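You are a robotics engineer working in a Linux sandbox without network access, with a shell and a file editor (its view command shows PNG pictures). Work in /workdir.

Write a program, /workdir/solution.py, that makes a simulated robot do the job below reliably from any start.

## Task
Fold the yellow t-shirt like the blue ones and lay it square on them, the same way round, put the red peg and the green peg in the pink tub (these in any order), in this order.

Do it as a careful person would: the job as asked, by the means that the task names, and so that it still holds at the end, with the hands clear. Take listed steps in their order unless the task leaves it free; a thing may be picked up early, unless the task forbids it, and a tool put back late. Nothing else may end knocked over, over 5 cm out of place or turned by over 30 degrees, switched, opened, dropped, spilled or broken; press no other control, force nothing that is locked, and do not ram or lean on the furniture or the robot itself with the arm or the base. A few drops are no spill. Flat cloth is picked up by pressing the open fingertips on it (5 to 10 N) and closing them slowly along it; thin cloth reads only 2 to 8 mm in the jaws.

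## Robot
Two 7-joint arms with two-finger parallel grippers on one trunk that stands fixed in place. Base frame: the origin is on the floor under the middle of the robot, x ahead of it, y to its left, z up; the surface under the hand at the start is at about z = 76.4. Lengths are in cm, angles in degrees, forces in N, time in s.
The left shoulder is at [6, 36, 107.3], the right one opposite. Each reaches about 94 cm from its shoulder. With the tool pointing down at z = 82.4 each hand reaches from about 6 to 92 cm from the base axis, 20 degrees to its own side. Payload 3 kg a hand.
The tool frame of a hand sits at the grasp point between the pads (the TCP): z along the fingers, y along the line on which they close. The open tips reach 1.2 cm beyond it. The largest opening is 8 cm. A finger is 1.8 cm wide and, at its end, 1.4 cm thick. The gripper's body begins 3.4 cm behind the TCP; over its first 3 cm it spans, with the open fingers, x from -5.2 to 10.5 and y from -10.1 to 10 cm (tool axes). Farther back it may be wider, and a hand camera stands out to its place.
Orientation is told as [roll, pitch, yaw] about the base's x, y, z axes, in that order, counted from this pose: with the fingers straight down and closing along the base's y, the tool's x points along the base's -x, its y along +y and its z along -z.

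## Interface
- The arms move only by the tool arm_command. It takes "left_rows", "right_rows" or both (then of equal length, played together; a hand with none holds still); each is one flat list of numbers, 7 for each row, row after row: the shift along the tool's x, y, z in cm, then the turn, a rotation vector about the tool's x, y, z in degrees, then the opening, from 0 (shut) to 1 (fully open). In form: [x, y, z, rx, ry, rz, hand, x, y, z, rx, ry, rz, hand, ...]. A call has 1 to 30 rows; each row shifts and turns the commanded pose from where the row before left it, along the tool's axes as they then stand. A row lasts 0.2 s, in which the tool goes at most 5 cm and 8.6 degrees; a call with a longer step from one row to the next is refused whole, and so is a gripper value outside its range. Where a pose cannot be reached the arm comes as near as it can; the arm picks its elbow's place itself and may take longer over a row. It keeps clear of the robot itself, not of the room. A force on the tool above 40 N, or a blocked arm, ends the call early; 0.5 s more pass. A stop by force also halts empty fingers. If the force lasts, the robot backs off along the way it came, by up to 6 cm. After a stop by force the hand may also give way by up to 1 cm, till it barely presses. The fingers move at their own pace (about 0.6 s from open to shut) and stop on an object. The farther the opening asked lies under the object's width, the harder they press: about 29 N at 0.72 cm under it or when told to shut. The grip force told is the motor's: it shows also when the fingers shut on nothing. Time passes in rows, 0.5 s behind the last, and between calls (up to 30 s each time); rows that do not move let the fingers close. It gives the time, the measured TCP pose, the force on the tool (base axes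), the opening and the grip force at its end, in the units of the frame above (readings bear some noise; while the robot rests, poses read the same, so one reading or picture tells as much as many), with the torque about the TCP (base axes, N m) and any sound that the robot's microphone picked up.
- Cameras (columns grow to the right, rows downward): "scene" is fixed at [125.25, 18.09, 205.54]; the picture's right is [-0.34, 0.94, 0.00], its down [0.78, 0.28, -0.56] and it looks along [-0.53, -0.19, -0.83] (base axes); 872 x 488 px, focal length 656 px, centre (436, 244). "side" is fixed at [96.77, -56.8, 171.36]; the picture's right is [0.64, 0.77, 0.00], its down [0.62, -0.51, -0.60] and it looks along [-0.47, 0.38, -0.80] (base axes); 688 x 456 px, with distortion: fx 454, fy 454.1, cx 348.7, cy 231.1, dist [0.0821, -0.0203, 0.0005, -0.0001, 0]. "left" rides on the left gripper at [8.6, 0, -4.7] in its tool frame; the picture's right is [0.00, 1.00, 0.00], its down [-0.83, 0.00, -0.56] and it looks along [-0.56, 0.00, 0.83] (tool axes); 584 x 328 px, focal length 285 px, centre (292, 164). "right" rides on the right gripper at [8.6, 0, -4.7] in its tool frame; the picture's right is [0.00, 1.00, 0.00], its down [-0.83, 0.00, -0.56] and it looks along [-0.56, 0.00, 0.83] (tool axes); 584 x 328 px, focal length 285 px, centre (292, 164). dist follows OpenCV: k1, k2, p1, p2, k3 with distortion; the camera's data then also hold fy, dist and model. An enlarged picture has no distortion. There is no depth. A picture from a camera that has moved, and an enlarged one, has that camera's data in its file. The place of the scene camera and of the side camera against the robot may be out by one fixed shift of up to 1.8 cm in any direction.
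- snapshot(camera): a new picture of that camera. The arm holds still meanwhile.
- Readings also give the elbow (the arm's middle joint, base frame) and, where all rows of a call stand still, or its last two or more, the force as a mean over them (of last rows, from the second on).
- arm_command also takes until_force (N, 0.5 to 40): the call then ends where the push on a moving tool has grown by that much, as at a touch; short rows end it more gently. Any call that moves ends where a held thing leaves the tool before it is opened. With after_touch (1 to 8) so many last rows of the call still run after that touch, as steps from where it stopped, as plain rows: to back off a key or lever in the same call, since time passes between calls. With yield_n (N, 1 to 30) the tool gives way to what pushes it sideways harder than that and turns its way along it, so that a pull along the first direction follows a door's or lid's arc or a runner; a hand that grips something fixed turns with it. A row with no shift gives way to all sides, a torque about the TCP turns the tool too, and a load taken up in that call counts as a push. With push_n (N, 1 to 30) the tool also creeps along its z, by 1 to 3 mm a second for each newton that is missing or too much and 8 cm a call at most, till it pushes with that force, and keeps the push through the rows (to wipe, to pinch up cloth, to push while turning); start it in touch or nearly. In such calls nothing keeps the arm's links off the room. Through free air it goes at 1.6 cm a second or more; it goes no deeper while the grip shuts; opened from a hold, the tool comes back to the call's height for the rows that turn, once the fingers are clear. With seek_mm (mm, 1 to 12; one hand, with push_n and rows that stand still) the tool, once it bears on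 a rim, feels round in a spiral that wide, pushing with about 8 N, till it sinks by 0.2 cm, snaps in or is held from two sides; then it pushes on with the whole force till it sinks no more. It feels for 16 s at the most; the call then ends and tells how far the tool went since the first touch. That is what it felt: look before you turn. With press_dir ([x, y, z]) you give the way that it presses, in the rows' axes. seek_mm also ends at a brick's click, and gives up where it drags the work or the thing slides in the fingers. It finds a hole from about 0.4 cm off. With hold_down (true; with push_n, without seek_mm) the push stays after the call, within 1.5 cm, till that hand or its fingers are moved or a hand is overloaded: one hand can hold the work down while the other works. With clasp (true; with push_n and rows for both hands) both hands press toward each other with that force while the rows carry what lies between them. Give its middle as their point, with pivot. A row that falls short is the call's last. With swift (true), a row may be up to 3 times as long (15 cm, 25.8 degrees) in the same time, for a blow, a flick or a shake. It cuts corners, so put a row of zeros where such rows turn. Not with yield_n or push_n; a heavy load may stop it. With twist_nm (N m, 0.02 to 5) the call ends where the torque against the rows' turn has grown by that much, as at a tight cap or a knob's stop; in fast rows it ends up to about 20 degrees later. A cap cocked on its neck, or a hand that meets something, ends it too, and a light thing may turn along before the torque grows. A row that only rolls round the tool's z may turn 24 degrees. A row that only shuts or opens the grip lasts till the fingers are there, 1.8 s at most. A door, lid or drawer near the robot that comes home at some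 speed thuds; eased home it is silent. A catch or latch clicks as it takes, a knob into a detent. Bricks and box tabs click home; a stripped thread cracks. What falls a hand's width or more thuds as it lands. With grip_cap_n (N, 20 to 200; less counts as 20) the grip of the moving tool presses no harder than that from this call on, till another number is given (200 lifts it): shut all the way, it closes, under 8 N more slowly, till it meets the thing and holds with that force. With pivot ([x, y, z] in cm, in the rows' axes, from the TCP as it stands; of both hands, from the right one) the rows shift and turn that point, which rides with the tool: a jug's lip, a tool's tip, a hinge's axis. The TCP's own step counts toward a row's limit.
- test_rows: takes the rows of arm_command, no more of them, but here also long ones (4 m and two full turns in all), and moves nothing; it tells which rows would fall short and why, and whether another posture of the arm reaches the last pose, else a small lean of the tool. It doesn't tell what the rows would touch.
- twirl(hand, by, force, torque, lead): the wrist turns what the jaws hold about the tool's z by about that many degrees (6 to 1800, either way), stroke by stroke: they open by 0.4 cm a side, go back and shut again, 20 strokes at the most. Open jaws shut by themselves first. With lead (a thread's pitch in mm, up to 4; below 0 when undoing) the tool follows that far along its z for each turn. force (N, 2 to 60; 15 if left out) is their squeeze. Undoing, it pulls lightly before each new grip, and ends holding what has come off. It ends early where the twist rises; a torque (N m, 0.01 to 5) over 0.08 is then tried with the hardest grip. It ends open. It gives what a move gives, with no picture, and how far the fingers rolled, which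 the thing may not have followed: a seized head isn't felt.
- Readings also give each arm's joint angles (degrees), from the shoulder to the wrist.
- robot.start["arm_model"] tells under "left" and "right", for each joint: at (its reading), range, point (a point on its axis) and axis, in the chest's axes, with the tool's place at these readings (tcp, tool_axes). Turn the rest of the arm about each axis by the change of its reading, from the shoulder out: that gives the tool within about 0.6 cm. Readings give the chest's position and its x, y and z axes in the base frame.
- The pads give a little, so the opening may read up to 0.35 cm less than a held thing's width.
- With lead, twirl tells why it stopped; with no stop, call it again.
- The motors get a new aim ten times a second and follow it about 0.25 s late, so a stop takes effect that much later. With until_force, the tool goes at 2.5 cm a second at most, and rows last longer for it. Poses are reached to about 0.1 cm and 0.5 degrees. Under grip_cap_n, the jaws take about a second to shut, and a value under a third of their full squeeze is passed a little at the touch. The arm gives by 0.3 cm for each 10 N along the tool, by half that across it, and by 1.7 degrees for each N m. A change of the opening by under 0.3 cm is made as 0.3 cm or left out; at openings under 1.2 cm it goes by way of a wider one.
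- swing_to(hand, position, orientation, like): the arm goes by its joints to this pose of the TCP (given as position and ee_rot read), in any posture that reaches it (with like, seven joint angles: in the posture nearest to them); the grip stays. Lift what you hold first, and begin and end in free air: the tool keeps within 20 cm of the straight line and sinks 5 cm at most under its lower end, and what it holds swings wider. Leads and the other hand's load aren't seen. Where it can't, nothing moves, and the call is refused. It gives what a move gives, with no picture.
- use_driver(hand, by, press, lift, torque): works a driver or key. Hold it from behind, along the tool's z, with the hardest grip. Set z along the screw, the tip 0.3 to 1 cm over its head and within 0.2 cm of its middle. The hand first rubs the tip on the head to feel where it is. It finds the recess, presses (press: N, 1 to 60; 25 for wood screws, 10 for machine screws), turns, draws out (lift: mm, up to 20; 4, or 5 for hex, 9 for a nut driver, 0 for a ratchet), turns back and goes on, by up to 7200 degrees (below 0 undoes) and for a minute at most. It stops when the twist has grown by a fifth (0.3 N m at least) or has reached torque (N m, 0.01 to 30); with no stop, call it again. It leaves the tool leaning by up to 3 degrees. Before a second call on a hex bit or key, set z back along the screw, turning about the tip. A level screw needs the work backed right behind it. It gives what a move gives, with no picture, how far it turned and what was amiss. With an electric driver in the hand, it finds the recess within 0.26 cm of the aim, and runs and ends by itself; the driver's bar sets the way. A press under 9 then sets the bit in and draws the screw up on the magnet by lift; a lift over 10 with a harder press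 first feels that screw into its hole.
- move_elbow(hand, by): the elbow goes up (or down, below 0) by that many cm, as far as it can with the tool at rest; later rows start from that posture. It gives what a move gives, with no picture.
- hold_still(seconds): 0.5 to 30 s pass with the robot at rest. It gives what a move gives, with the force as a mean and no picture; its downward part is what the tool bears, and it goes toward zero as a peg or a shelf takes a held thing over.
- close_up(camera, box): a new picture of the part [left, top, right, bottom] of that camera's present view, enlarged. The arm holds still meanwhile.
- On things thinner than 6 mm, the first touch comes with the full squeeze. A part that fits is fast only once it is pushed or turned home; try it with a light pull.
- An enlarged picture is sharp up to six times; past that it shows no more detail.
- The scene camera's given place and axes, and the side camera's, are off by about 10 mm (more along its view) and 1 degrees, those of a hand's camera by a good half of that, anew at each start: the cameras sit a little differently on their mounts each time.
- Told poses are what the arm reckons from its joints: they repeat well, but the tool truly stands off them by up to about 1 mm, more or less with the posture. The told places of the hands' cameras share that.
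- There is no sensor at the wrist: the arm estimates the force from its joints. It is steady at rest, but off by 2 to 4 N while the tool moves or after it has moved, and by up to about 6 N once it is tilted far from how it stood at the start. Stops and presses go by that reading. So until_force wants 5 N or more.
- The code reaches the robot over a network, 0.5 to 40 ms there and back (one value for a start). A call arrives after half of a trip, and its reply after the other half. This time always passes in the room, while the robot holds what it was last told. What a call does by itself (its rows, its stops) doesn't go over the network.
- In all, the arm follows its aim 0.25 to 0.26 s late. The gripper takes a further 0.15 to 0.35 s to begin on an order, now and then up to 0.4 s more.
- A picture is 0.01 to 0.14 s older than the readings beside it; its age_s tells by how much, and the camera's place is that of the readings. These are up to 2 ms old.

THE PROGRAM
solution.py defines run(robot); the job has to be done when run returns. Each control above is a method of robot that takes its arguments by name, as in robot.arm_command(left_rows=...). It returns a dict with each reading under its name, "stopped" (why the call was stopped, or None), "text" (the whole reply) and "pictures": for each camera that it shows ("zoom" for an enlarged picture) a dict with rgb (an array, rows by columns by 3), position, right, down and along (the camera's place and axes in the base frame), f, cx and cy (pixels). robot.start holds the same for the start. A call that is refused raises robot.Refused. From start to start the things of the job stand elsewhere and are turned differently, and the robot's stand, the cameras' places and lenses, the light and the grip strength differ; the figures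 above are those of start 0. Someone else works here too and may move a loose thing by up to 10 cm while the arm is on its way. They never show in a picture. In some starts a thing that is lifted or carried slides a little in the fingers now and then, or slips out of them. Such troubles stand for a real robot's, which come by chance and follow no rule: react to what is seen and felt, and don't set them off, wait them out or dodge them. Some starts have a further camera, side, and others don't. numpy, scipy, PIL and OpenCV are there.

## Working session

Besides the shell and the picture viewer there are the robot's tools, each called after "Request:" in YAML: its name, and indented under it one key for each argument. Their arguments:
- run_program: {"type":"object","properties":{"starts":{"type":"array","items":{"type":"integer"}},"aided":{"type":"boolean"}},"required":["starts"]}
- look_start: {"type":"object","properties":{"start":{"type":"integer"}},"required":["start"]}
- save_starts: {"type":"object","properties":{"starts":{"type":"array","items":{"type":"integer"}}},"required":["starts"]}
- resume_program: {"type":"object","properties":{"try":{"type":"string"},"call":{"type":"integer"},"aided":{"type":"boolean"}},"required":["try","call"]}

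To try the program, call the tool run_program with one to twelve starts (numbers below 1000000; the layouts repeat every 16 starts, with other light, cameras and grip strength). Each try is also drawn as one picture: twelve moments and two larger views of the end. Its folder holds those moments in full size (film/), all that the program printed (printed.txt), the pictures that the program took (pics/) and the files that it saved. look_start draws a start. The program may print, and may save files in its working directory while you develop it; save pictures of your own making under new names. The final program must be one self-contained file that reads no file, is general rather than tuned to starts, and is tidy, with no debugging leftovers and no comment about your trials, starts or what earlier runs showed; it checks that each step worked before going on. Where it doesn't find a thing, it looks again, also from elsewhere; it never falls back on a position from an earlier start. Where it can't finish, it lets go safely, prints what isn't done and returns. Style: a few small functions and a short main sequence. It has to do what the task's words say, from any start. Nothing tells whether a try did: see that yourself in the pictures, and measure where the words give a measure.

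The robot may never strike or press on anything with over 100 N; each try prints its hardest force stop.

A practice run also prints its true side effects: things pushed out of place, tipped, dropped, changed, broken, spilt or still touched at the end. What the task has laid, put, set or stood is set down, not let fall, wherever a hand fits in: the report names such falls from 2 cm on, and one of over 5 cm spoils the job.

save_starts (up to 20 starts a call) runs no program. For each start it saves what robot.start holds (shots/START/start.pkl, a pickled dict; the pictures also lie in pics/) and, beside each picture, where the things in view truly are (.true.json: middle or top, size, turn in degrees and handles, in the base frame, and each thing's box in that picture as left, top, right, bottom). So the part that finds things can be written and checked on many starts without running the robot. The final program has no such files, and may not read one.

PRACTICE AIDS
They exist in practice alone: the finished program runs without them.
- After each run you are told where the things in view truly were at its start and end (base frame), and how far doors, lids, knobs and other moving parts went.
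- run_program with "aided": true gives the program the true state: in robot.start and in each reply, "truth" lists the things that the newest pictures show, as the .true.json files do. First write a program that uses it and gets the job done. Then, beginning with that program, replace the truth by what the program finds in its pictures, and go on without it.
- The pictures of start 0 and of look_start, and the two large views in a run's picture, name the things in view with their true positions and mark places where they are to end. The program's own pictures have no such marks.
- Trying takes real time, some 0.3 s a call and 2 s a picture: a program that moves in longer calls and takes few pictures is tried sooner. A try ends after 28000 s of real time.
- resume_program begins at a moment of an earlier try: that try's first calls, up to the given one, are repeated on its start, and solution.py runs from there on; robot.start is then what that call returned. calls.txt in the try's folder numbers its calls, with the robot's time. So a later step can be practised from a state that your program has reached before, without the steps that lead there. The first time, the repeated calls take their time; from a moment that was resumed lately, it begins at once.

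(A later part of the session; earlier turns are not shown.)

View /workdir/v/s0.png

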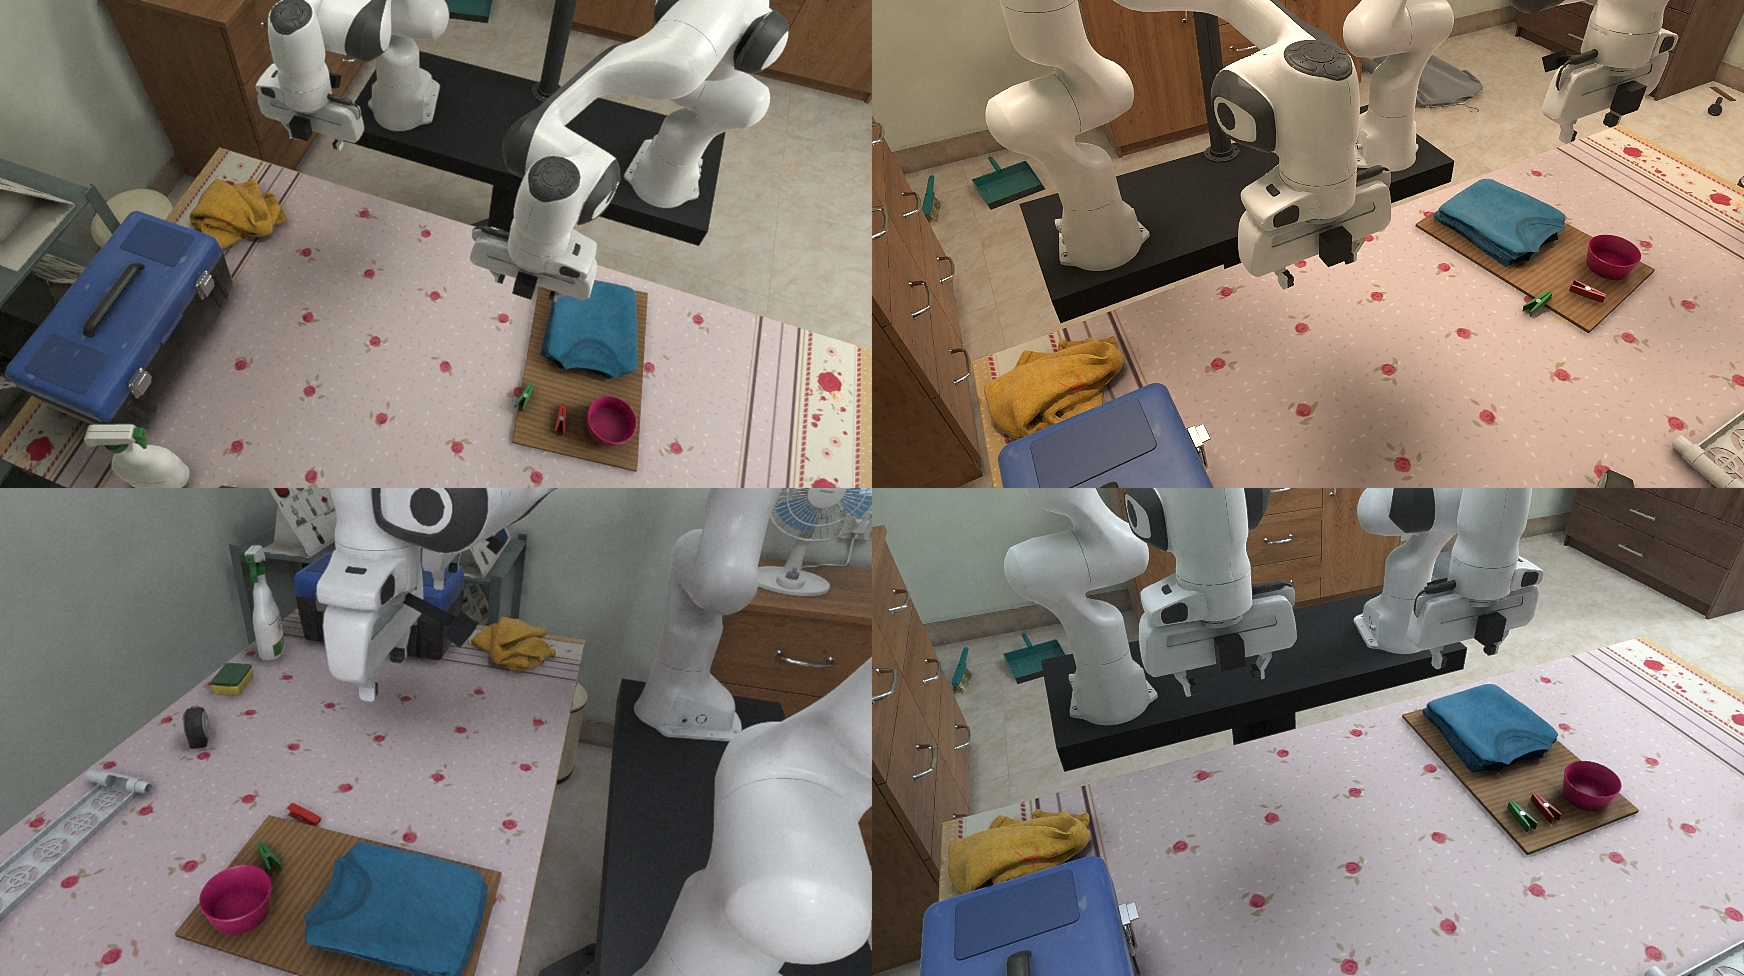

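View /workdir/v/s1.png

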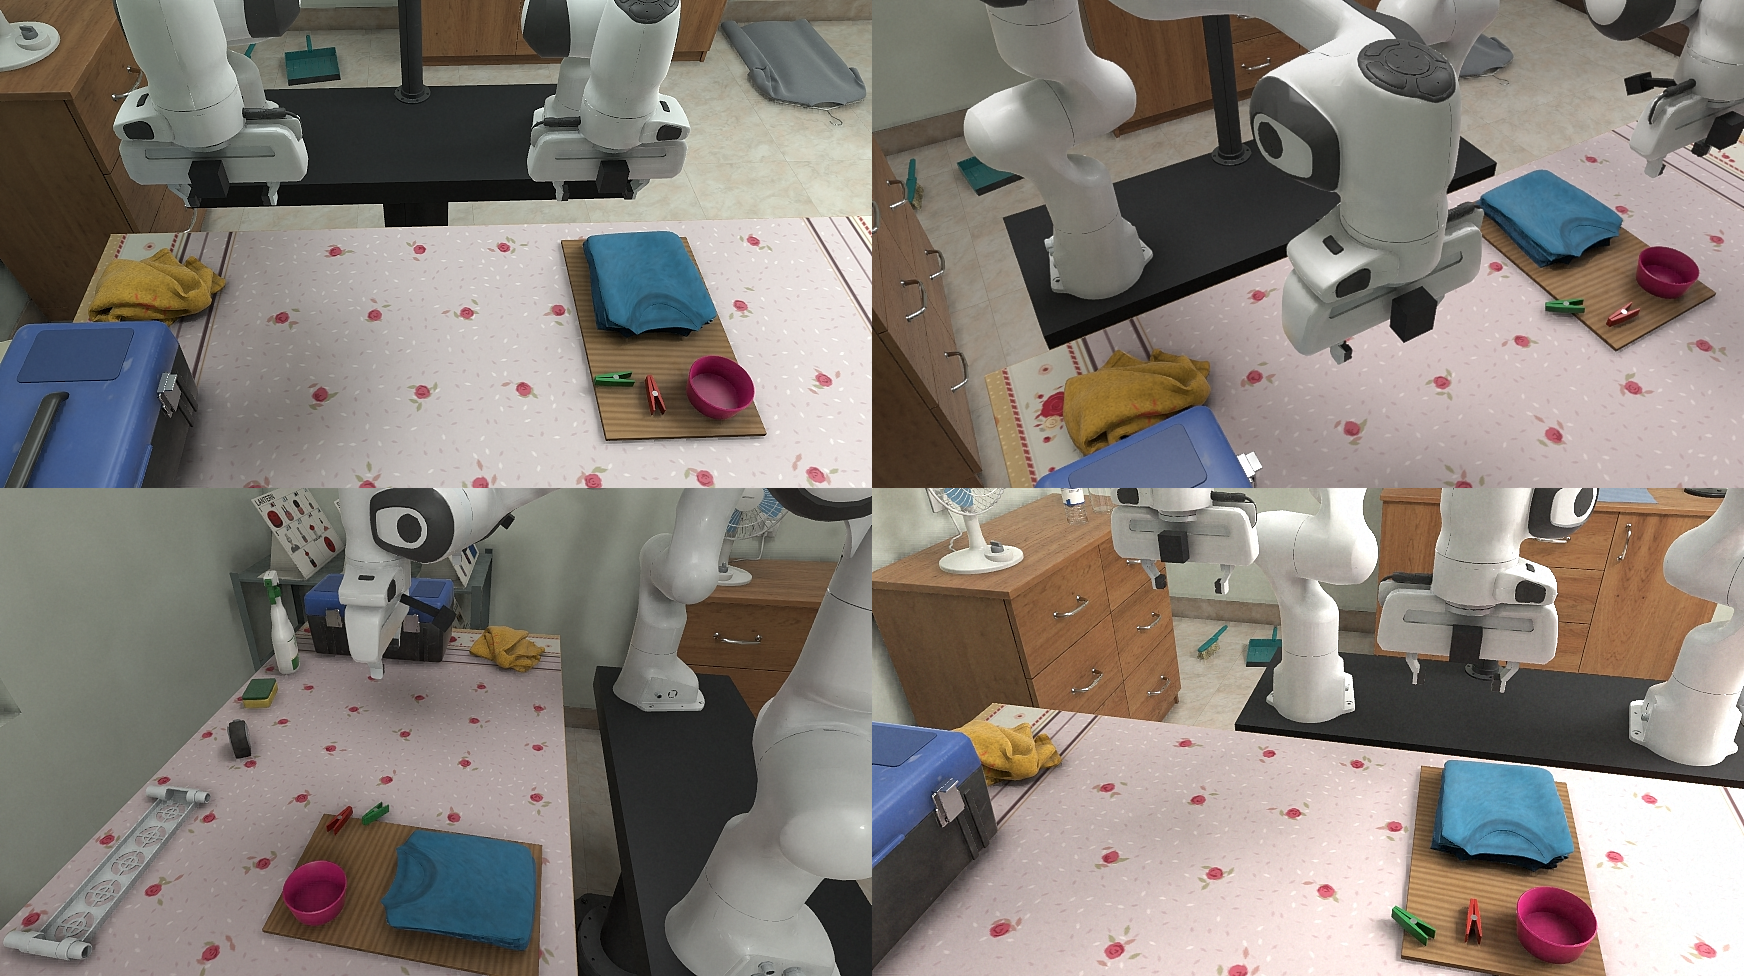

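View /workdir/v/s2.png

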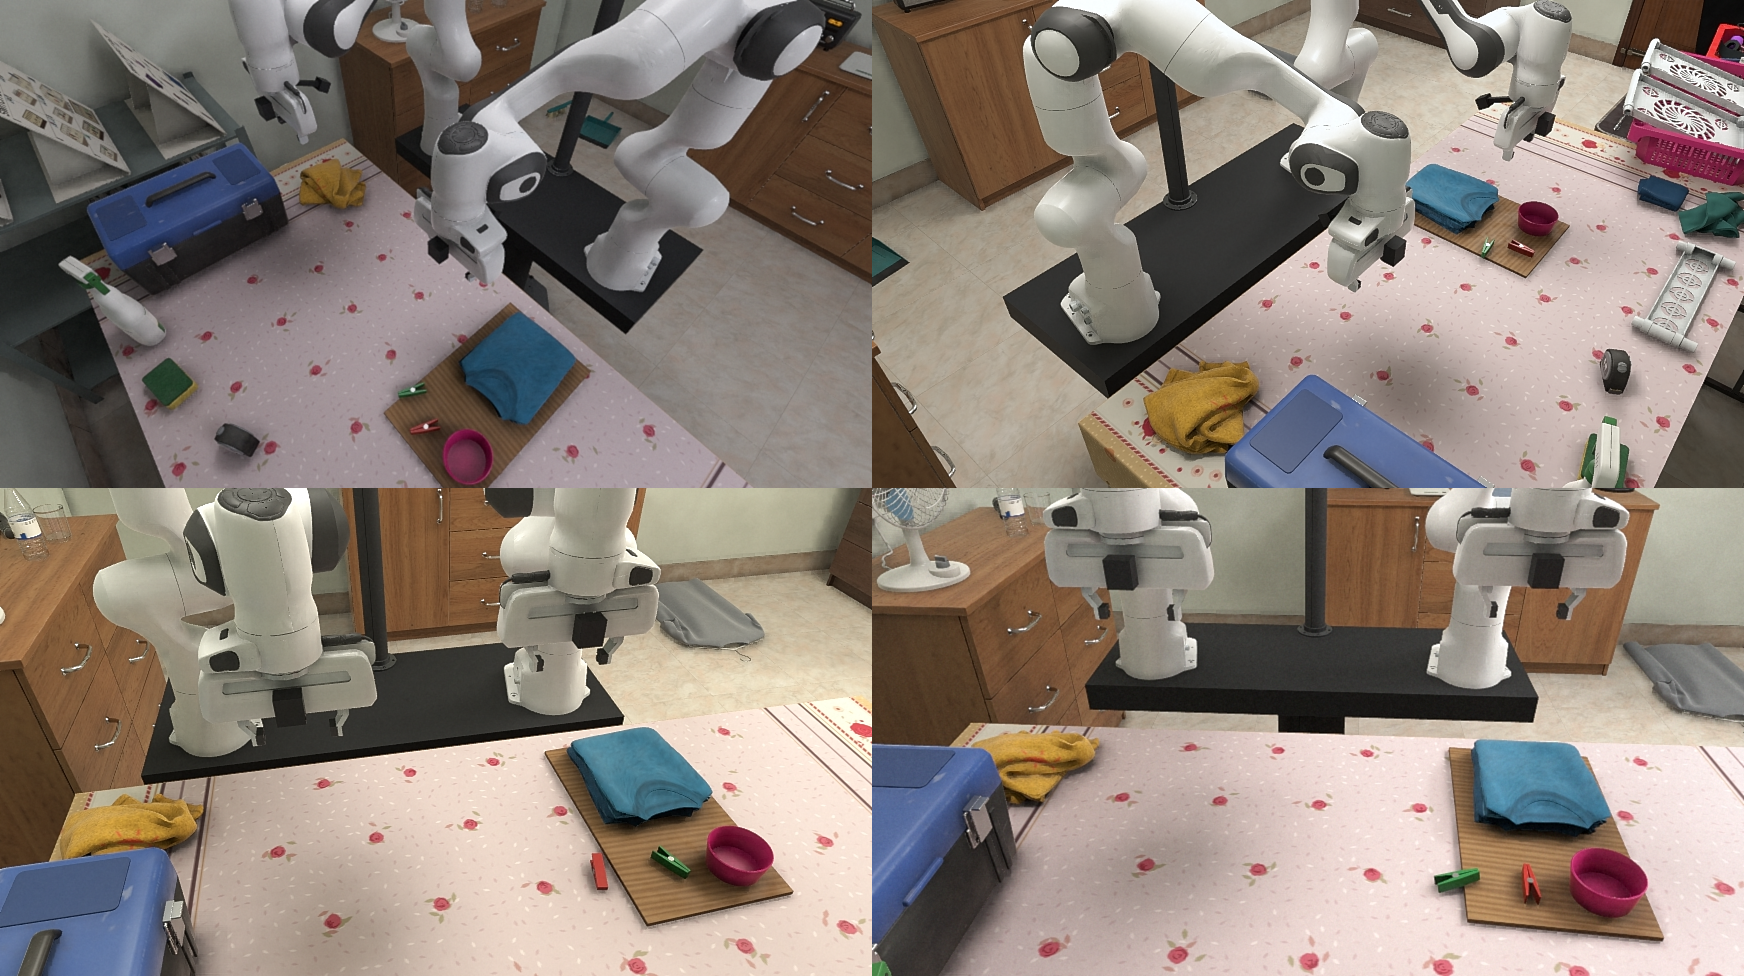

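View /workdir/v/s3.png

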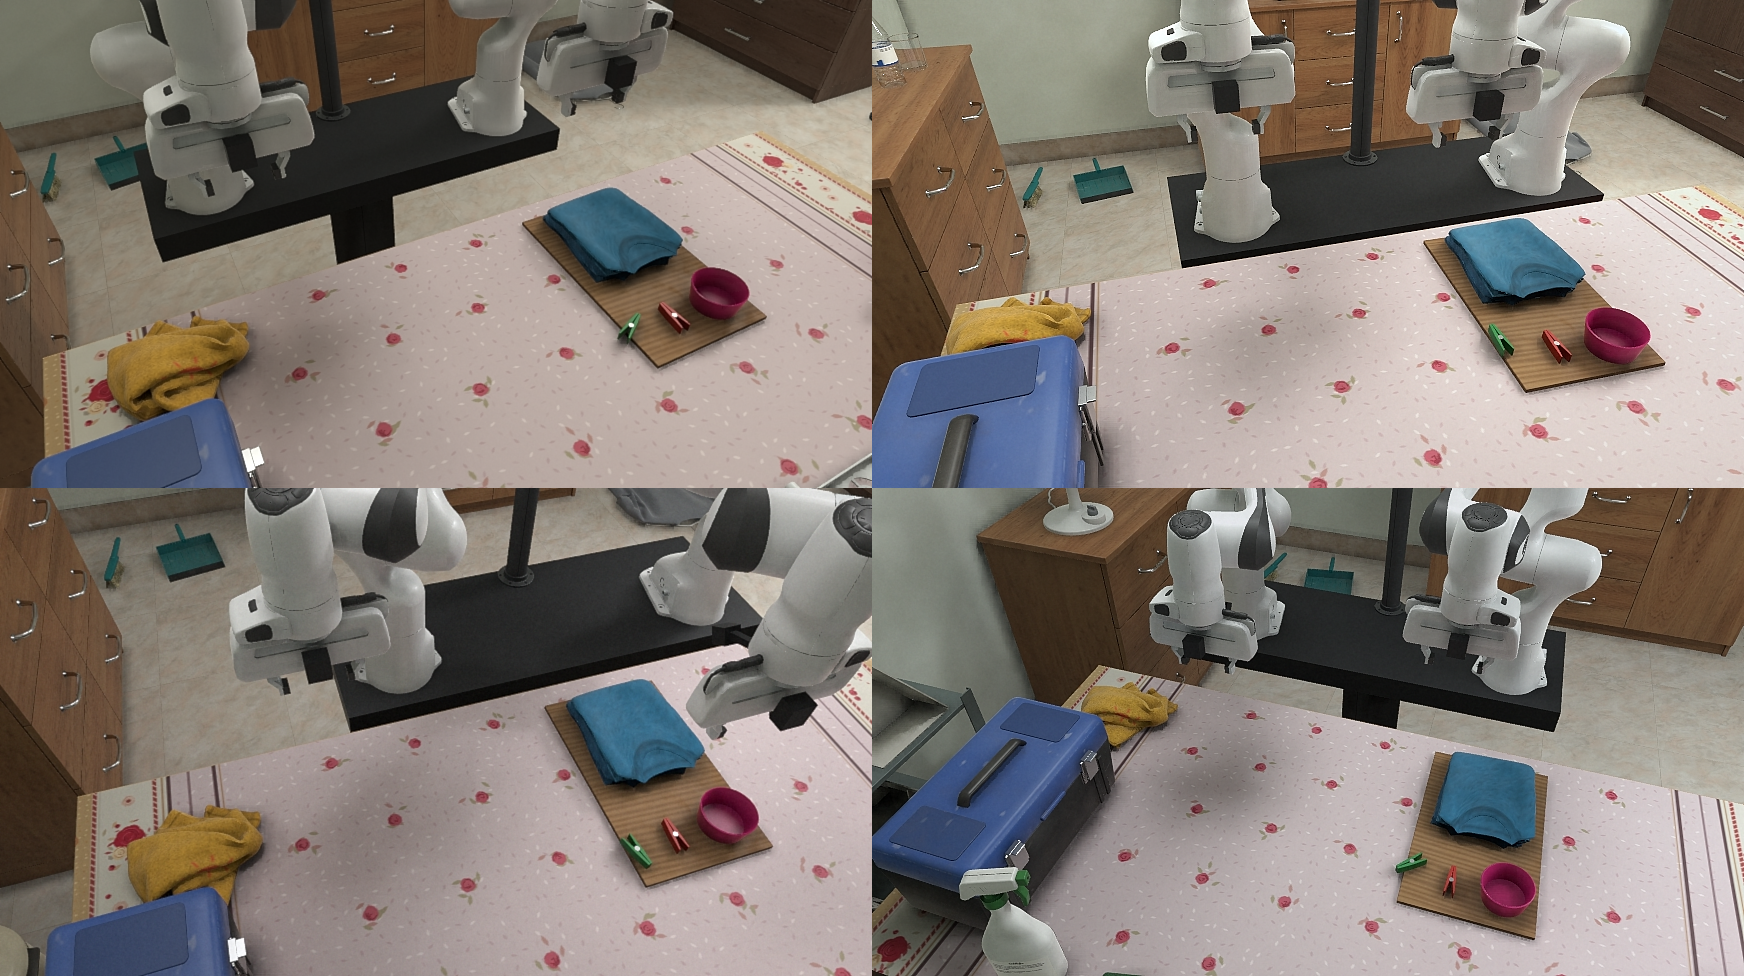

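```bash
cd /workdir; python3 - <<'E'
import json,pickle,glob
for i in range(16):
    s=pickle.load(open(f'shots/{i}/start.pkl','rb'))
    T={}
    for f in sorted(glob.glob(f'shots/{i}/pics/*.true.json')):
        for t in json.load(open(f))['things']:
            T[t['name']+(str(round(t['centre'][2]-min(x['centre'][2] for x in json.load(open(f))['things'] if x['name']==t['name']))) if 'blue' in t['name'] else '')]=t
    print('==',i,list(s['pictures']),s['left_position'],s['right_position'],s['chest position'],s['pictures']['scene']['position'],s['pictures']['scene']['f'],s['pictures']['left']['f'],'dist' in s['pictures']['scene'])
    y=T['yellow t-shirt']; print('  Y',y['centre'],y['own_corners'],y['neck'],y['lies_open'])
    print('  ',' | '.join(f"{k[:5]+k[-1]} {t.get('centre')} {t.get('yaw')} {t.get('size') if i<2 else t.get('tilt')}" for k,t in T.items() if k not in('yellow t-shirt','pink tub') and 'catch' not in k))
E
```

```text
== 0 ['scene', 'right', 'left', 'side'] [67.75, 13.92, 109.03] [50.8, -33.92, 109.67] [-0.02, -0.01, 107.3] [125.25  18.09 205.54] 656.0 285.4 False
  Y [55.1, -58.7, 78.6] [[49.8, -60.3, 76.7], [55.6, -58.1, 76.6], [57.5, -65.2, 76.5], [52.3, -46.7, 76.6]] [60.1, -55.8, 76.6] 0.22
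   red pg [75.8, 27.3, 78.0] 8.0 [6.0, 1.9, 1.6] | greeng [73.8, 19.5, 78.0] -11.0 [6.0, 1.9, 1.6] | folde2 [54.6, 28.5, 80.3] -81.0 [18.9, 22.9, 2.1] | washid [62.0, 29.0, 76.8] -82.0 [24.0, 40.0, 0.8] | folde0 [54.8, 28.3, 78.2] -84.0 [18.9, 22.9, 2.1] | peg tb [73.7, 36.3, 79.2] -69.0 [9.4, 9.2, 4.1]
== 1 ['scene', 'right', 'left', 'side'] [62.06, 30.17, 111.57] [61.39, -16.49, 104.09] [-0.01, -0.01, 107.3] [111.2  -45.99 157.38] 606.2 285.4 False
  Y [41.2, -52.5, 78.6] [[36.4, -55.3, 76.7], [41.5, -51.9, 76.6], [45.1, -58.3, 76.5], [35.6, -41.5, 76.6]] [45.4, -48.5, 76.6] 0.22
   red pg [67.5, 37.1, 78.0] -156.0 [6.0, 1.9, 1.6] | greeng [64.9, 27.5, 77.8] -86.0 [6.0, 1.9, 1.6] | folde2 [44.6, 37.5, 80.3] -77.0 [18.9, 22.9, 2.1] | peg tb [64.0, 47.0, 79.2] -79.0 [9.4, 9.2, 4.1] | washid [52.0, 38.5, 76.8] -79.0 [24.0, 40.0, 0.8] | folde0 [44.8, 37.3, 78.2] -80.0 [18.9, 22.9, 2.1] | tool d [80.0, -48.7, 93.0] None None | sprayr [101.7, -26.6, 98.9] None None | tool x [80.0, -49.0, 82.5] 180.0 [40.0, 20.8, 12.3]
== 2 ['scene', 'right', 'left', 'side'] [48.63, 25.63, 110.45] [54.29, -20.91, 105.92] [-0.0, -0.01, 107.29] [ 26.65  80.08 144.49] 552.5 285.4 False
  Y [44.5, -51.7, 78.6] [[39.1, -53.0, 76.7], [45.1, -51.3, 76.6], [46.4, -58.5, 76.5], [42.7, -39.6, 76.5]] [49.8, -49.3, 76.6] 0.22
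   red pg [66.3, 21.3, 77.2] -9.0 90 | greeng [66.6, 32.0, 78.0] 145.0 0 | folde2 [44.6, 35.5, 80.3] -89.0 0 | folde0 [44.5, 34.7, 78.2] -91.0 0 | washid [52.0, 35.0, 76.8] -90.0 0 | peg tb [65.5, 41.0, 79.2] -90.0 0 | tool d [80.0, -48.7, 93.0] None None
== 3 ['scene', 'right', 'left', 'side'] [58.05, 13.74, 104.93] [54.35, -23.23, 107.86] [-0.01, -0.0, 107.29] [118.48 -39.55 153.93] 610.6 285.4 False
  Y [46.5, -57.2, 78.6] [[41.5, -59.7, 76.7], [46.9, -56.6, 76.6], [49.9, -63.3, 76.5], [41.8, -45.9, 76.6]] [51.0, -53.6, 76.6] 0.22
   red pg [70.5, 26.5, 78.0] 0.0 0 | greeng [70.5, 21.5, 78.0] 0.0 0 | folde2 [49.6, 30.5, 80.3] -89.0 0 | folde0 [49.5, 29.7, 78.2] -91.0 0 | washid [57.0, 30.0, 76.8] -90.0 0 | peg tb [70.5, 36.0, 79.2] -90.0 0
== 4 ['scene', 'right', 'left', 'side'] [53.62, 26.11, 105.21] [60.29, -21.72, 112.21] [0.0, 0.01, 107.3] [117.26   2.26 166.17] 626.3 285.4 False
  Y [48.5, -46.5, 78.6] [[43.1, -47.9, 76.7], [49.0, -45.9, 76.6], [50.7, -53.1, 76.5], [46.1, -34.4, 76.6]] [53.6, -43.8, 76.6] 0.22
   red pg [70.5, 36.5, 78.0] 0.0 0 | greeng [67.7, 31.0, 78.0] 91.0 0 | folde2 [49.6, 40.5, 80.3] -89.0 0 | folde0 [49.5, 39.7, 78.2] -91.0 0 | washid [57.0, 40.0, 76.8] -90.0 0 | peg tb [70.5, 46.0, 79.2] -90.0 0 | tool d [85.0, -43.7, 93.0] None None
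== 5 ['scene', 'right', 'left', 'side'] [60.66, 34.31, 107.25] [67.02, -18.39, 108.86] [0.01, -0.02, 107.29] [102.22 -44.77 158.7 ] 657.7 285.4 False
  Y [39.8, -40.8, 78.6] [[34.3, -41.7, 76.7], [40.3, -40.4, 76.6], [41.2, -47.7, 76.5], [38.7, -28.6, 76.6]] [45.2, -38.7, 76.6] 0.22
   red pg [62.9, 33.4, 78.0] 90.0 0 | greeng [56.7, 27.1, 77.8] 51.0 14 | peg tb [60.5, 46.0, 79.2] -90.0 0 | tool d [75.0, -43.7, 93.0] None None | sprayr [96.7, -21.6, 98.9] None None | washid [47.0, 40.0, 76.8] -90.0 0 | folde2 [39.6, 40.5, 80.3] -89.0 0 | folde0 [39.5, 39.7, 78.2] -91.0 0 | tool x [75.0, -44.0, 82.5] 180.0 0 | spraye [98.0, -25.0, 89.9] -70.0 0 | sponge [98.0, -8.0, 78.0] None None
== 6 ['scene', 'right', 'left', 'side'] [59.47, 16.94, 107.46] [53.41, -22.34, 112.58] [-0.01, 0.01, 107.3] [ 38.17  82.89 143.73] 481.0 285.4 False
  Y [42.7, -48.7, 78.6] [[37.6, -51.1, 76.7], [43.1, -48.1, 76.6], [46.0, -54.9, 76.5], [38.2, -37.3, 76.5]] [47.2, -45.2, 76.6] 0.22
   red pg [67.7, 25.5, 78.0] 72.0 0 | greeng [62.2, 22.8, 77.8] -115.0 11 | folde2 [44.6, 36.7, 80.3] -90.0 0 | washid [52.0, 36.0, 76.8] -91.0 0 | folde0 [44.5, 35.8, 78.2] -92.0 0 | peg tb [65.6, 41.8, 79.2] -91.0 0 | tool d [80.0, -48.7, 93.0] None None
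== 7 ['scene', 'right', 'left', 'side'] [47.74, -8.88, 105.78] [35.91, -47.23, 110.67] [0.01, 0.0, 107.29] [120.6  -11.24 143.93] 640.4 285.4 False
  Y [40.6, -86.6, 78.6] [[35.1, -87.7, 76.7], [41.2, -86.2, 76.6], [42.3, -93.4, 76.5], [39.2, -74.4, 76.6]] [45.9, -84.3, 76.6] 0.22
   red pg [60.5, -3.5, 78.0] 0.0 0 | greeng [62.7, -11.1, 78.0] 56.0 0 | folde2 [39.6, 0.5, 80.3] -89.0 0 | folde0 [39.5, -0.3, 78.2] -91.0 0 | washid [47.0, 0.0, 76.8] -90.0 0 | peg tb [60.5, 6.0, 79.2] -90.0 0
== 8 ['scene', 'right', 'left', 'side'] [53.03, 20.04, 102.92] [60.18, -25.27, 111.52] [-0.0, -0.01, 107.31] [ 88.83  54.44 167.03] 410.6 285.4 False
  Y [48.7, -39.2, 78.6] [[43.3, -40.5, 76.7], [49.3, -38.8, 76.6], [50.6, -46.0, 76.5], [46.9, -27.1, 76.6]] [54.0, -36.8, 76.6] 0.22
   red pg [72.7, 34.6, 78.0] 154.0 0 | greeng [70.0, 27.1, 78.0] 154.0 0 | folde2 [49.5, 38.3, 80.3] -88.0 0 | folde0 [49.5, 37.6, 78.2] -90.0 0 | washid [56.9, 38.0, 76.8] -89.0 0 | tool d [85.0, -43.7, 93.0] None None | peg tb [70.3, 44.2, 79.2] -89.0 0 | tool x [85.0, -44.0, 82.5] 180.0 0
== 9 ['scene', 'right', 'left', 'side'] [56.95, 31.41, 105.81] [53.47, -15.64, 102.09] [-0.01, -0.0, 107.31] [ 98.12 -85.96 180.23] 670.4 285.4 False
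  Y [37.5, -42.7, 78.6] [[32.0, -43.2, 76.7], [38.1, -42.3, 76.6], [38.4, -49.7, 76.5], [37.3, -30.4, 76.6]] [43.0, -41.0, 76.6] 0.22
   red pg [62.2, 35.0, 78.0] 179.0 0 | greeng [55.8, 30.2, 78.0] 102.0 0 | peg tb [60.5, 46.0, 79.2] -90.0 0 | washid [47.0, 40.0, 76.8] -90.0 0 | folde2 [39.6, 40.5, 80.3] -89.0 0 | folde0 [39.5, 39.7, 78.2] -91.0 0 | tool d [75.0, -43.7, 93.0] None None | tool x [75.0, -44.0, 82.5] 180.0 0 | sprayr [96.7, -21.6, 98.9] None None
== 10 ['scene', 'right', 'left', 'side'] [47.51, 20.59, 110.15] [51.26, -15.82, 106.32] [-0.01, -0.0, 107.29] [117.38  -9.3  154.44] 619.9 285.4 False
  Y [36.5, -47.2, 78.6] [[31.5, -49.7, 76.7], [36.9, -46.6, 76.6], [39.9, -53.4, 76.5], [31.9, -35.8, 76.6]] [41.0, -43.6, 76.6] 0.22
   red pg [57.5, 25.9, 77.2] 168.0 90 | greeng [58.4, 37.1, 78.0] -153.0 0 | folde2 [39.6, 40.3, 80.3] -86.0 0 | folde0 [39.8, 39.6, 78.2] -89.0 0 | washid [47.0, 40.1, 76.8] -87.0 0 | tool d [75.0, -43.7, 93.0] None None | peg tb [60.2, 46.7, 79.2] -87.0 0 | tool x [75.0, -44.0, 82.5] 180.0 0
== 11 ['scene', 'right', 'left', 'side'] [58.08, 30.7, 110.09] [61.3, -19.72, 110.05] [-0.01, 0.01, 107.31] [139.73   7.   142.31] 642.8 285.4 False
  Y [51.4, -46.3, 78.6] [[47.2, -50.0, 76.7], [51.6, -45.7, 76.6], [56.3, -51.3, 76.5], [43.8, -36.6, 76.6]] [54.7, -41.7, 76.6] 0.22
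   red pg [75.1, 32.8, 78.0] -4.0 0 | greeng [74.7, 23.4, 77.8] -79.0 12 | folde2 [54.6, 38.2, 80.3] -93.0 0 | folde0 [54.4, 37.1, 78.2] -95.0 0 | washid [61.9, 37.2, 76.8] -94.0 0 | peg tb [75.8, 42.3, 79.2] -94.0 0 | tool d [90.0, -48.7, 93.0] None None
== 12 ['scene', 'right', 'left', 'side'] [60.48, 18.6, 110.43] [53.5, -33.37, 107.82] [-0.0, 0.01, 107.3] [124.99 -42.13 157.04] 618.4 285.4 False
  Y [54.5, -49.9, 78.6] [[49.3, -51.9, 76.7], [54.9, -49.4, 76.6], [57.3, -56.4, 76.5], [50.9, -38.2, 76.6]] [59.3, -46.8, 76.6] 0.22
   red pg [80.5, 26.5, 78.0] 0.0 0 | greeng [79.2, 18.7, 78.0] -63.0 0 | folde2 [59.6, 30.5, 80.3] -89.0 0 | folde0 [59.5, 29.6, 78.2] -91.0 0 | washid [67.0, 30.0, 76.8] -90.0 0 | peg tb [80.5, 36.0, 79.2] -90.0 0
== 13 ['scene', 'right', 'left', 'side'] [40.85, -4.13, 106.88] [36.42, -40.5, 110.36] [0.01, -0.02, 107.31] [115.89 -50.36 147.87] 603.6 285.4 False
  Y [35.6, -77.7, 78.6] [[30.4, -79.7, 76.7], [36.1, -77.2, 76.6], [38.4, -84.1, 76.5], [32.0, -66.0, 76.6]] [40.4, -74.6, 76.6] 0.22
   red pg [60.3, 5.6, 78.0] -2.0 0 | greeng [56.7, -2.1, 78.0] -3.0 0 | folde2 [39.5, 10.4, 80.3] -91.0 0 | folde0 [39.4, 9.4, 78.2] -93.0 0 | washid [46.9, 9.6, 76.8] -92.0 0 | peg tb [61.9, 14.9, 79.2] -174.0 0
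== 14 ['scene', 'right', 'left', 'side'] [61.47, -4.18, 109.21] [36.6, -54.8, 107.65] [-0.0, -0.01, 107.3] [ 95.77 -59.85 169.22] 621.4 285.4 False
  Y [41.5, -80.1, 78.6] [[36.6, -82.8, 76.7], [41.9, -79.5, 76.6], [45.2, -86.1, 76.5], [36.4, -69.0, 76.5]] [45.9, -76.3, 76.6] 0.22
   red pg [60.5, -3.5, 78.0] 0.0 0 | greeng [61.4, -10.9, 78.0] -168.0 0 | peg tb [60.5, 6.0, 79.2] -90.0 0 | washid [47.0, 0.0, 76.8] -90.0 0 | folde2 [39.6, 0.5, 80.3] -89.0 0 | folde0 [39.5, -0.3, 78.2] -91.0 0
== 15 ['scene', 'right', 'left', 'side'] [48.83, 23.91, 106.42] [58.96, -21.31, 102.95] [-0.01, -0.01, 107.3] [149.96  28.17 180.82] 670.4 285.4 False
  Y [52.8, -48.2, 78.6] [[48.0, -51.1, 76.7], [53.1, -47.6, 76.6], [56.7, -54.0, 76.5], [47.1, -37.3, 76.5]] [56.9, -44.2, 76.6] 0.22
   red pg [75.5, 31.5, 78.0] 0.0 0 | greeng [74.0, 23.8, 78.0] 133.0 0 | folde2 [54.6, 35.5, 80.3] -89.0 0 | folde0 [54.5, 34.7, 78.2] -91.0 0 | washid [62.0, 35.0, 76.8] -90.0 0 | peg tb [75.5, 41.0, 79.2] -90.0 0 | tool d [90.0, -48.7, 93.0] None None
```

```bash
cd /workdir; cat > solution.py <<'E'
import os, time, sys
import numpy as np, cv2
from scipy.spatial.transform import Rotation as Rot

R0 = np.diag([-1., 1., -1.])
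def rot(roll=0, pitch=0, yaw=0):
    return Rot.from_euler('xyz', [roll, pitch, yaw], degrees=True).as_matrix() @ R0

class Bot:
    def __init__(s, robot):
        s.r = robot; s.last = robot.start; s.grip = {'left': 1., 'right': 1.}
    def pose(s, h):
        return np.array(s.last[h + '_position']), rot(*s.last[h + '_ee_rot'])
    def move(s, step=4.5, turn=8., **kw):
        goals = {h: kw.pop(h) for h in ('left', 'right') if h in kw}
        n = 1
        for h, (p, R, g) in goals.items():
            p0, Ra = s.pose(h)
            n = max(n, np.linalg.norm(np.array(p) - p0) / step, np.degrees(Rot.from_matrix(Ra.T @ R).magnitude()) / turn)
        n = int(np.ceil(n)); rows = {}
        for h, (p, R, g) in goals.items():
            p0, Ra = s.pose(h); rv = Rot.from_matrix(Ra.T @ R).as_rotvec() / n; d = (np.array(p) - p0) / n
            out = []
            for i in range(n):
                out.append([*(Ra.T @ d), *np.degrees(rv), g]); Ra = Ra @ Rot.from_rotvec(rv).as_matrix()
            rows[h] = out
        for i in range(0, n, 30):
            t = time.time()
            s.last = s.r.arm_command(**{h + '_rows': [float(v) for r in x[i:i + 30] for v in r] for h, x in rows.items()}, **kw)
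            print('rows', n, 'real', round(time.time() - t, 1), s.last['text'].replace('\n', ' | '), list(s.last['pictures']))

def run(robot):
    print(os.getcwd(), sys.version, os.path.exists('/workdir/shots'), [a for a in dir(robot) if a[0] != '_'])
    b = Bot(robot)
    print(robot.start['truth'])
    b.move(left=([60, 28.5, 108], rot(0, 34, 0), 1), right=([58, -58, 108], rot(0, 34, 0), 1))
    for h in ('left', 'right'):
        t = time.time(); r = robot.snapshot(camera=h); print('snap', time.time() - t, r['text'])
        t = time.time(); r = robot.close_up(camera=h, box=[146, 82, 438, 246]); print('zoom', time.time() - t, r['text'], {k: (v if k != 'rgb' else v.shape) for k, v in r['pictures']['zoom'].items()})
    r = robot.close_up(camera='right', box=[240, 130, 340, 190])
    b.move(right=([55, -56, 95], rot(0, 0, 0), .7))
    b.move(right=([55, -56, 77.5], rot(0, 0, 0), .7), until_force=8)
    p, R = b.pose('right')
    b.move(right=(p, R, 0))
    b.move(right=(p + [0, 0, 50], R, 0))
    robot.snapshot(camera='scene')
    b.move(right=([55, -15, 130], R, 0))
    robot.snapshot(camera='scene')
    robot.snapshot(camera='side')
E
```

```text
(no output)
```

Request:
run_program:
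  starts: [0]
  aided: true

```text
start 0: the program ran to its end; ended at 19 s after 14 calls; force stops 0; side effects: child tee is still touched; picture: runs/002_start0/film.png
truly, at the start (base frame, cm): yellow t-shirt middle [55.1, -58.7, 78.6], its own corners (two of the hem, then the upper outer ends) [[49.8, -60.3, 76.7], [55.6, -58.1, 76.6], [57.5, -65.2, 76.5], [52.3, -46.7, 76.6]], the middle of its top edge [60.1, -55.8, 76.6], 22% lying open; red peg middle [75.8, 27.3, 78.0], turned 8.0 degrees; pink tub top [73.7, 36.3, 77.6], turned -69.0 degrees; green peg middle [73.8, 19.5, 78.0], turned -11.0 degrees; folded blue t-shirt middle [54.6, 28.5, 80.3], turned -81.0 degrees; washing board middle [62.0, 29.0, 76.8], turned -82.0 degrees; folded blue t-shirt middle [54.8, 28.3, 78.2], turned -84.0 degrees; right tool box catch middle [78.8, -47.7, 89.6], turned to 0.0 degrees (shut 0.0, open 100.0); peg tub middle [73.7, 36.3, 79.2], turned -69.0 degrees
truly, at the end (base frame, cm): yellow t-shirt middle [55.7, -13.9, 117.9], its own corners (two of the hem, then the upper outer ends) [[47.9, -9.7, 110.9], [55.3, -14.2, 112.3], [53.8, -17.6, 107.6], [56.5, -4.8, 102.9]], the middle of its top edge [60.4, -14.6, 109.6], 15% lying open; red peg middle [75.8, 27.3, 78.0], turned 8.0 degrees; pink tub top [73.7, 36.3, 77.6], turned -69.0 degrees; green peg middle [73.8, 19.5, 78.0], turned -11.0 degrees; folded blue t-shirt middle [54.6, 28.5, 80.3], turned -81.0 degrees; folded blue t-shirt middle [54.8, 28.3, 78.2], turned -84.0 degrees; washing board middle [62.0, 29.0, 76.8], turned -82.0 degrees; peg tub middle [73.7, 36.3, 79.2], turned -69.0 degrees
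truly, parts that move: right tool box catch turns from 0 (shut) to 100 (open) degrees: 0 at the start, 0 to 0 on the way, 0 at the end; tool box lid turns from 0 (shut) to 105 (open) degrees: -0 at the start, -0 to -0 on the way, -0 at the end
, as far along as the tool got []
rows 1 real 28.5 t: 13.4 | left_position: [59.95, 28.49, 108.04] | left_ee_rot: [0.2, 34.0, 0.1] | left_force: [0.3, 1.6, -0.7] | left_mean force: [1.02, 1.68, -0.69] | left_ft_torque: [-0.13, 0.0, 0.24] | left_opening: 8.0 | left_finger_force: 0.1 | left_joint angles: [3.8, 22.1, 3.3, 85.0, 2.8, 106.7, 7.2] | left_elbow: [25.5, 34.2, 133.48] | right_position: [55.09, -56.08, 79.07] | right_ee_rot: [-0.2, -0.2, -0.2] | right_force: [1.1, -1.0, 4.8] | right_mean force: [0.13, -0.69, 5.07] | right_ft_torque: [0.03, 0.06, -0.02] | right_opening: 0.68 | right_finger_force: 22.6 | right_joint angles: [-14.3, 26.9, -7.0, 130.2, 7.8, 23.0, -27.6] | right_elbow: [26.71, -42.3, 131.79] | right joints allow a turn about the tool's z of: [180.0, -230.0] | chest position: [-0.03, -0.01, 107.3] | chest axes: [[1.0, 0.0, 0.0001], [0.0, 1.0, 0.0], [-0.0001, 0.0, 1.0]] []
rows 12 real 24.0 t: 16.4 | left_position: [59.98, 28.46, 108.03] | left_ee_rot: [0.2, 34.0, 0.1] | left_force: [-0.7, -0.2, -0.2] | left_ft_torque: [0.0, 0.15, 0.38] | left_opening: 8.0 | left_finger_force: 0.1 | left_joint angles: [3.8, 22.1, 3.3, 85.0, 2.8, 106.6, 7.2] | left_elbow: [25.39, 34.19, 133.49] | right_position: [55.22, -56.13, 128.96] | right_ee_rot: [-0.4, 0.1, 0.2] | right_force: [-1.4, -0.1, 1.5] | right_ft_torque: [0.09, -0.3, -0.05] | right_opening: 0.65 | right_finger_force: 22.6 | right_joint angles: [-11.3, -3.3, -10.3, 90.1, -1.0, 93.1, -21.9] | right_elbow: [11.89, -38.7, 139.31] | right joints allow a turn about the tool's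 z of: [140.0, -180.0] | chest position: [0.0, -0.02, 107.3] | chest axes: [[1.0, 0.0, -0.0002], [0.0, 1.0, 0.0001], [0.0002, -0.0001, 1.0]] []
rows 10 real 20.7 t: 18.9 | left_position: [59.94, 28.45, 108.06] | left_ee_rot: [0.2, 34.0, 0.1] | left_force: [1.3, -0.1, 1.1] | left_ft_torque: [-0.02, 0.23, 0.21] | left_opening: 8.0 | left_finger_force: 0.0 | left_joint angles: [3.8, 22.1, 3.3, 85.0, 2.8, 106.7, 7.2] | left_elbow: [25.39, 34.19, 133.49] | right_position: [54.84, -15.06, 130.23] | right_ee_rot: [-0.4, 0.2, 0.4] | right_force: [-1.4, -0.4, 1.5] | right_ft_torque: [-0.04, -0.36, 0.01] | right_opening: 0.65 | right_finger_force: 22.2 | right_joint angles: [7.7, -2.2, 15.1, 86.8, 0.3, 95.7, 22.5] | right_elbow: [12.41, -32.99, 139.2] | right joints allow a turn about the tool's z of: [90.0, -230.0] | chest position: [-0.03, -0.03, 107.3] | chest axes: [[1.0, 0.0, 0.0001], [0.0, 1.0, 0.0002], [-0.0001, -0.0002, 1.0]] []
```

```bash
cd /workdir; ls -R runs; cat runs/002_start0/calls.txt | cut -c1-200; cut -c1-330 runs/002_start0/printed.txt | grep -v '^\(left\|right\|chest\)'
```

```text
runs:
002_start0

runs/002_start0:
calls.txt
film
film.png
pics
printed.txt
solution.py

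runs/002_start0/film:
00_0s.png
01_0s.png
02_11s.png
03_11s.png
04_16s.png
05_16s.png
06_16s.png
07_16s.png
08_19s.png
09_19s.png
10_19s.png
11_19s.png

runs/002_start0/pics:
000_left.json
000_left.png
000_right.json
000_right.png
000_scene.json
000_scene.png
000_side.json
000_side.png
002_left.json
002_left.png
003_zoom.json
003_zoom.png
004_right.json
004_right.png
005_zoom.json
005_zoom.png
006_zoom.json
006_zoom.png
013_scene.json
013_scene.png
015_scene.json
015_scene.png
016_side.json
016_side.png
1 1.9 s arm_command
2 2.0 s snapshot
3 2.0 s close_up
4 2.0 s snapshot
5 2.1 s close_up
6 2.1 s close_up
7 3.6 s arm_command
8 11.1 s arm_command
9 13.4 s arm_command
10 16.4 s arm_command
11 16.4 s snapshot
12 18.9 s arm_command
13 19.0 s snapshot
14 19.0 s snapshot
/workdir/runs/002_start0 3.13.15 (main, Aug  5 2026, 12:25:43) [GCC 15.3.0] True ['Refused', 'start']
[{'name': 'yellow t-shirt', 'centre': [55.1, -58.7, 78.6], 'corners': [[66.1, -57.0, 77.4], [51.2, -46.4, 76.9], [43.9, -58.9, 77.9], [54.2, -68.1, 78.0]], 'top_z': 82.9, 'own_corners': [[49.8, -60.3, 76.7], [55.6, -58.1, 76.6], [57.5, -65.2, 76.5], [52.3, -46.7, 76.6]], 'lies_open': 0.22, 'neck': [60.1, -55.8, 76.6]}, {'name': 
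rows 6 real 2.1 t: 1.9 | left_position: [60.02, 28.45, 108.08] | left_ee_rot: [0.1, 34.0, 0.1] | left_force: [1.5, -0.4, 0.1] | left_ft_torque: [-0.02, 0.13, 0.06] | left_opening: 8.0 | left_finger_force: 0.1 | left_joint angles: [3.8, 22.1, 3.3, 84.9, 2.9, 106.7, 7.2] | left_elbow: [25.49, 34.3, 133.5] | right_position: [58.02,
snap 0.803274393081665 taken
zoom 0.5001518726348877 2.00 times; it has an f, cx and cy of its own {'position': array([ 55.52,  28.47, 116.73]), 'right': array([-1.e-04,  1.e+00,  3.e-03]), 'down': array([1.e+00, 1.e-04, 4.e-03]), 'along': array([ 0.004,  0.003, -1.   ]), 'f': 570.8, 'cx': 292.0, 'cy': 164.0, 'age_s': 0.033, 'rgb': (328, 584, 3)}
snap 0.9409017562866211 taken
zoom 0.546414852142334 2.00 times; it has an f, cx and cy of its own {'position': array([ 53.48, -57.99, 116.67]), 'right': array([0.0021, 1.    , 0.0043]), 'down': array([ 1.    , -0.0022,  0.0049]), 'along': array([ 0.0049,  0.0043, -1.    ]), 'f': 570.8, 'cx': 292.0, 'cy': 164.0, 'age_s': 0.032, 'rgb': (328, 584, 3)}
rows 5 real 1.5 t: 3.6 | left_position: [59.95, 28.48, 108.04] | left_ee_rot: [0.1, 34.0, 0.1] | left_force: [1.9, 0.3, 0.5] | left_ft_torque: [-0.11, 0.19, 0.14] | left_opening: 8.0 | left_finger_force: 0.0 | left_joint angles: [3.8, 22.1, 3.3, 85.0, 2.8, 106.7, 7.2] | left_elbow: [25.5, 34.2, 133.48] | right_position: [54.99, 
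rows 4 real 28.1 t: 11.1 | left_position: [59.94, 28.48, 108.03] | left_ee_rot: [0.1, 34.0, 0.1] | left_force: [1.4, 1.3, -0.9] | left_ft_torque: [-0.05, 0.09, 0.12] | left_opening: 8.0 | left_finger_force: 0.0 | left_joint angles: [3.8, 22.1, 3.3, 85.0, 2.8, 106.7, 7.2] | left_elbow: [25.5, 34.2, 133.48] | right_position: [55.1
rows 1 real 28.5 t: 13.4 | left_position: [59.95, 28.49, 108.04] | left_ee_rot: [0.2, 34.0, 0.1] | left_force: [0.3, 1.6, -0.7] | left_mean force: [1.02, 1.68, -0.69] | left_ft_torque: [-0.13, 0.0, 0.24] | left_opening: 8.0 | left_finger_force: 0.1 | left_joint angles: [3.8, 22.1, 3.3, 85.0, 2.8, 106.7, 7.2] | left_elbow: [25.5,
rows 12 real 24.0 t: 16.4 | left_position: [59.98, 28.46, 108.03] | left_ee_rot: [0.2, 34.0, 0.1] | left_force: [-0.7, -0.2, -0.2] | left_ft_torque: [0.0, 0.15, 0.38] | left_opening: 8.0 | left_finger_force: 0.1 | left_joint angles: [3.8, 22.1, 3.3, 85.0, 2.8, 106.6, 7.2] | left_elbow: [25.39, 34.19, 133.49] | right_position: [5
rows 10 real 20.7 t: 18.9 | left_position: [59.94, 28.45, 108.06] | left_ee_rot: [0.2, 34.0, 0.1] | left_force: [1.3, -0.1, 1.1] | left_ft_torque: [-0.02, 0.23, 0.21] | left_opening: 8.0 | left_finger_force: 0.0 | left_joint angles: [3.8, 22.1, 3.3, 85.0, 2.8, 106.7, 7.2] | left_elbow: [25.39, 34.19, 133.49] | right_position: [5
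```

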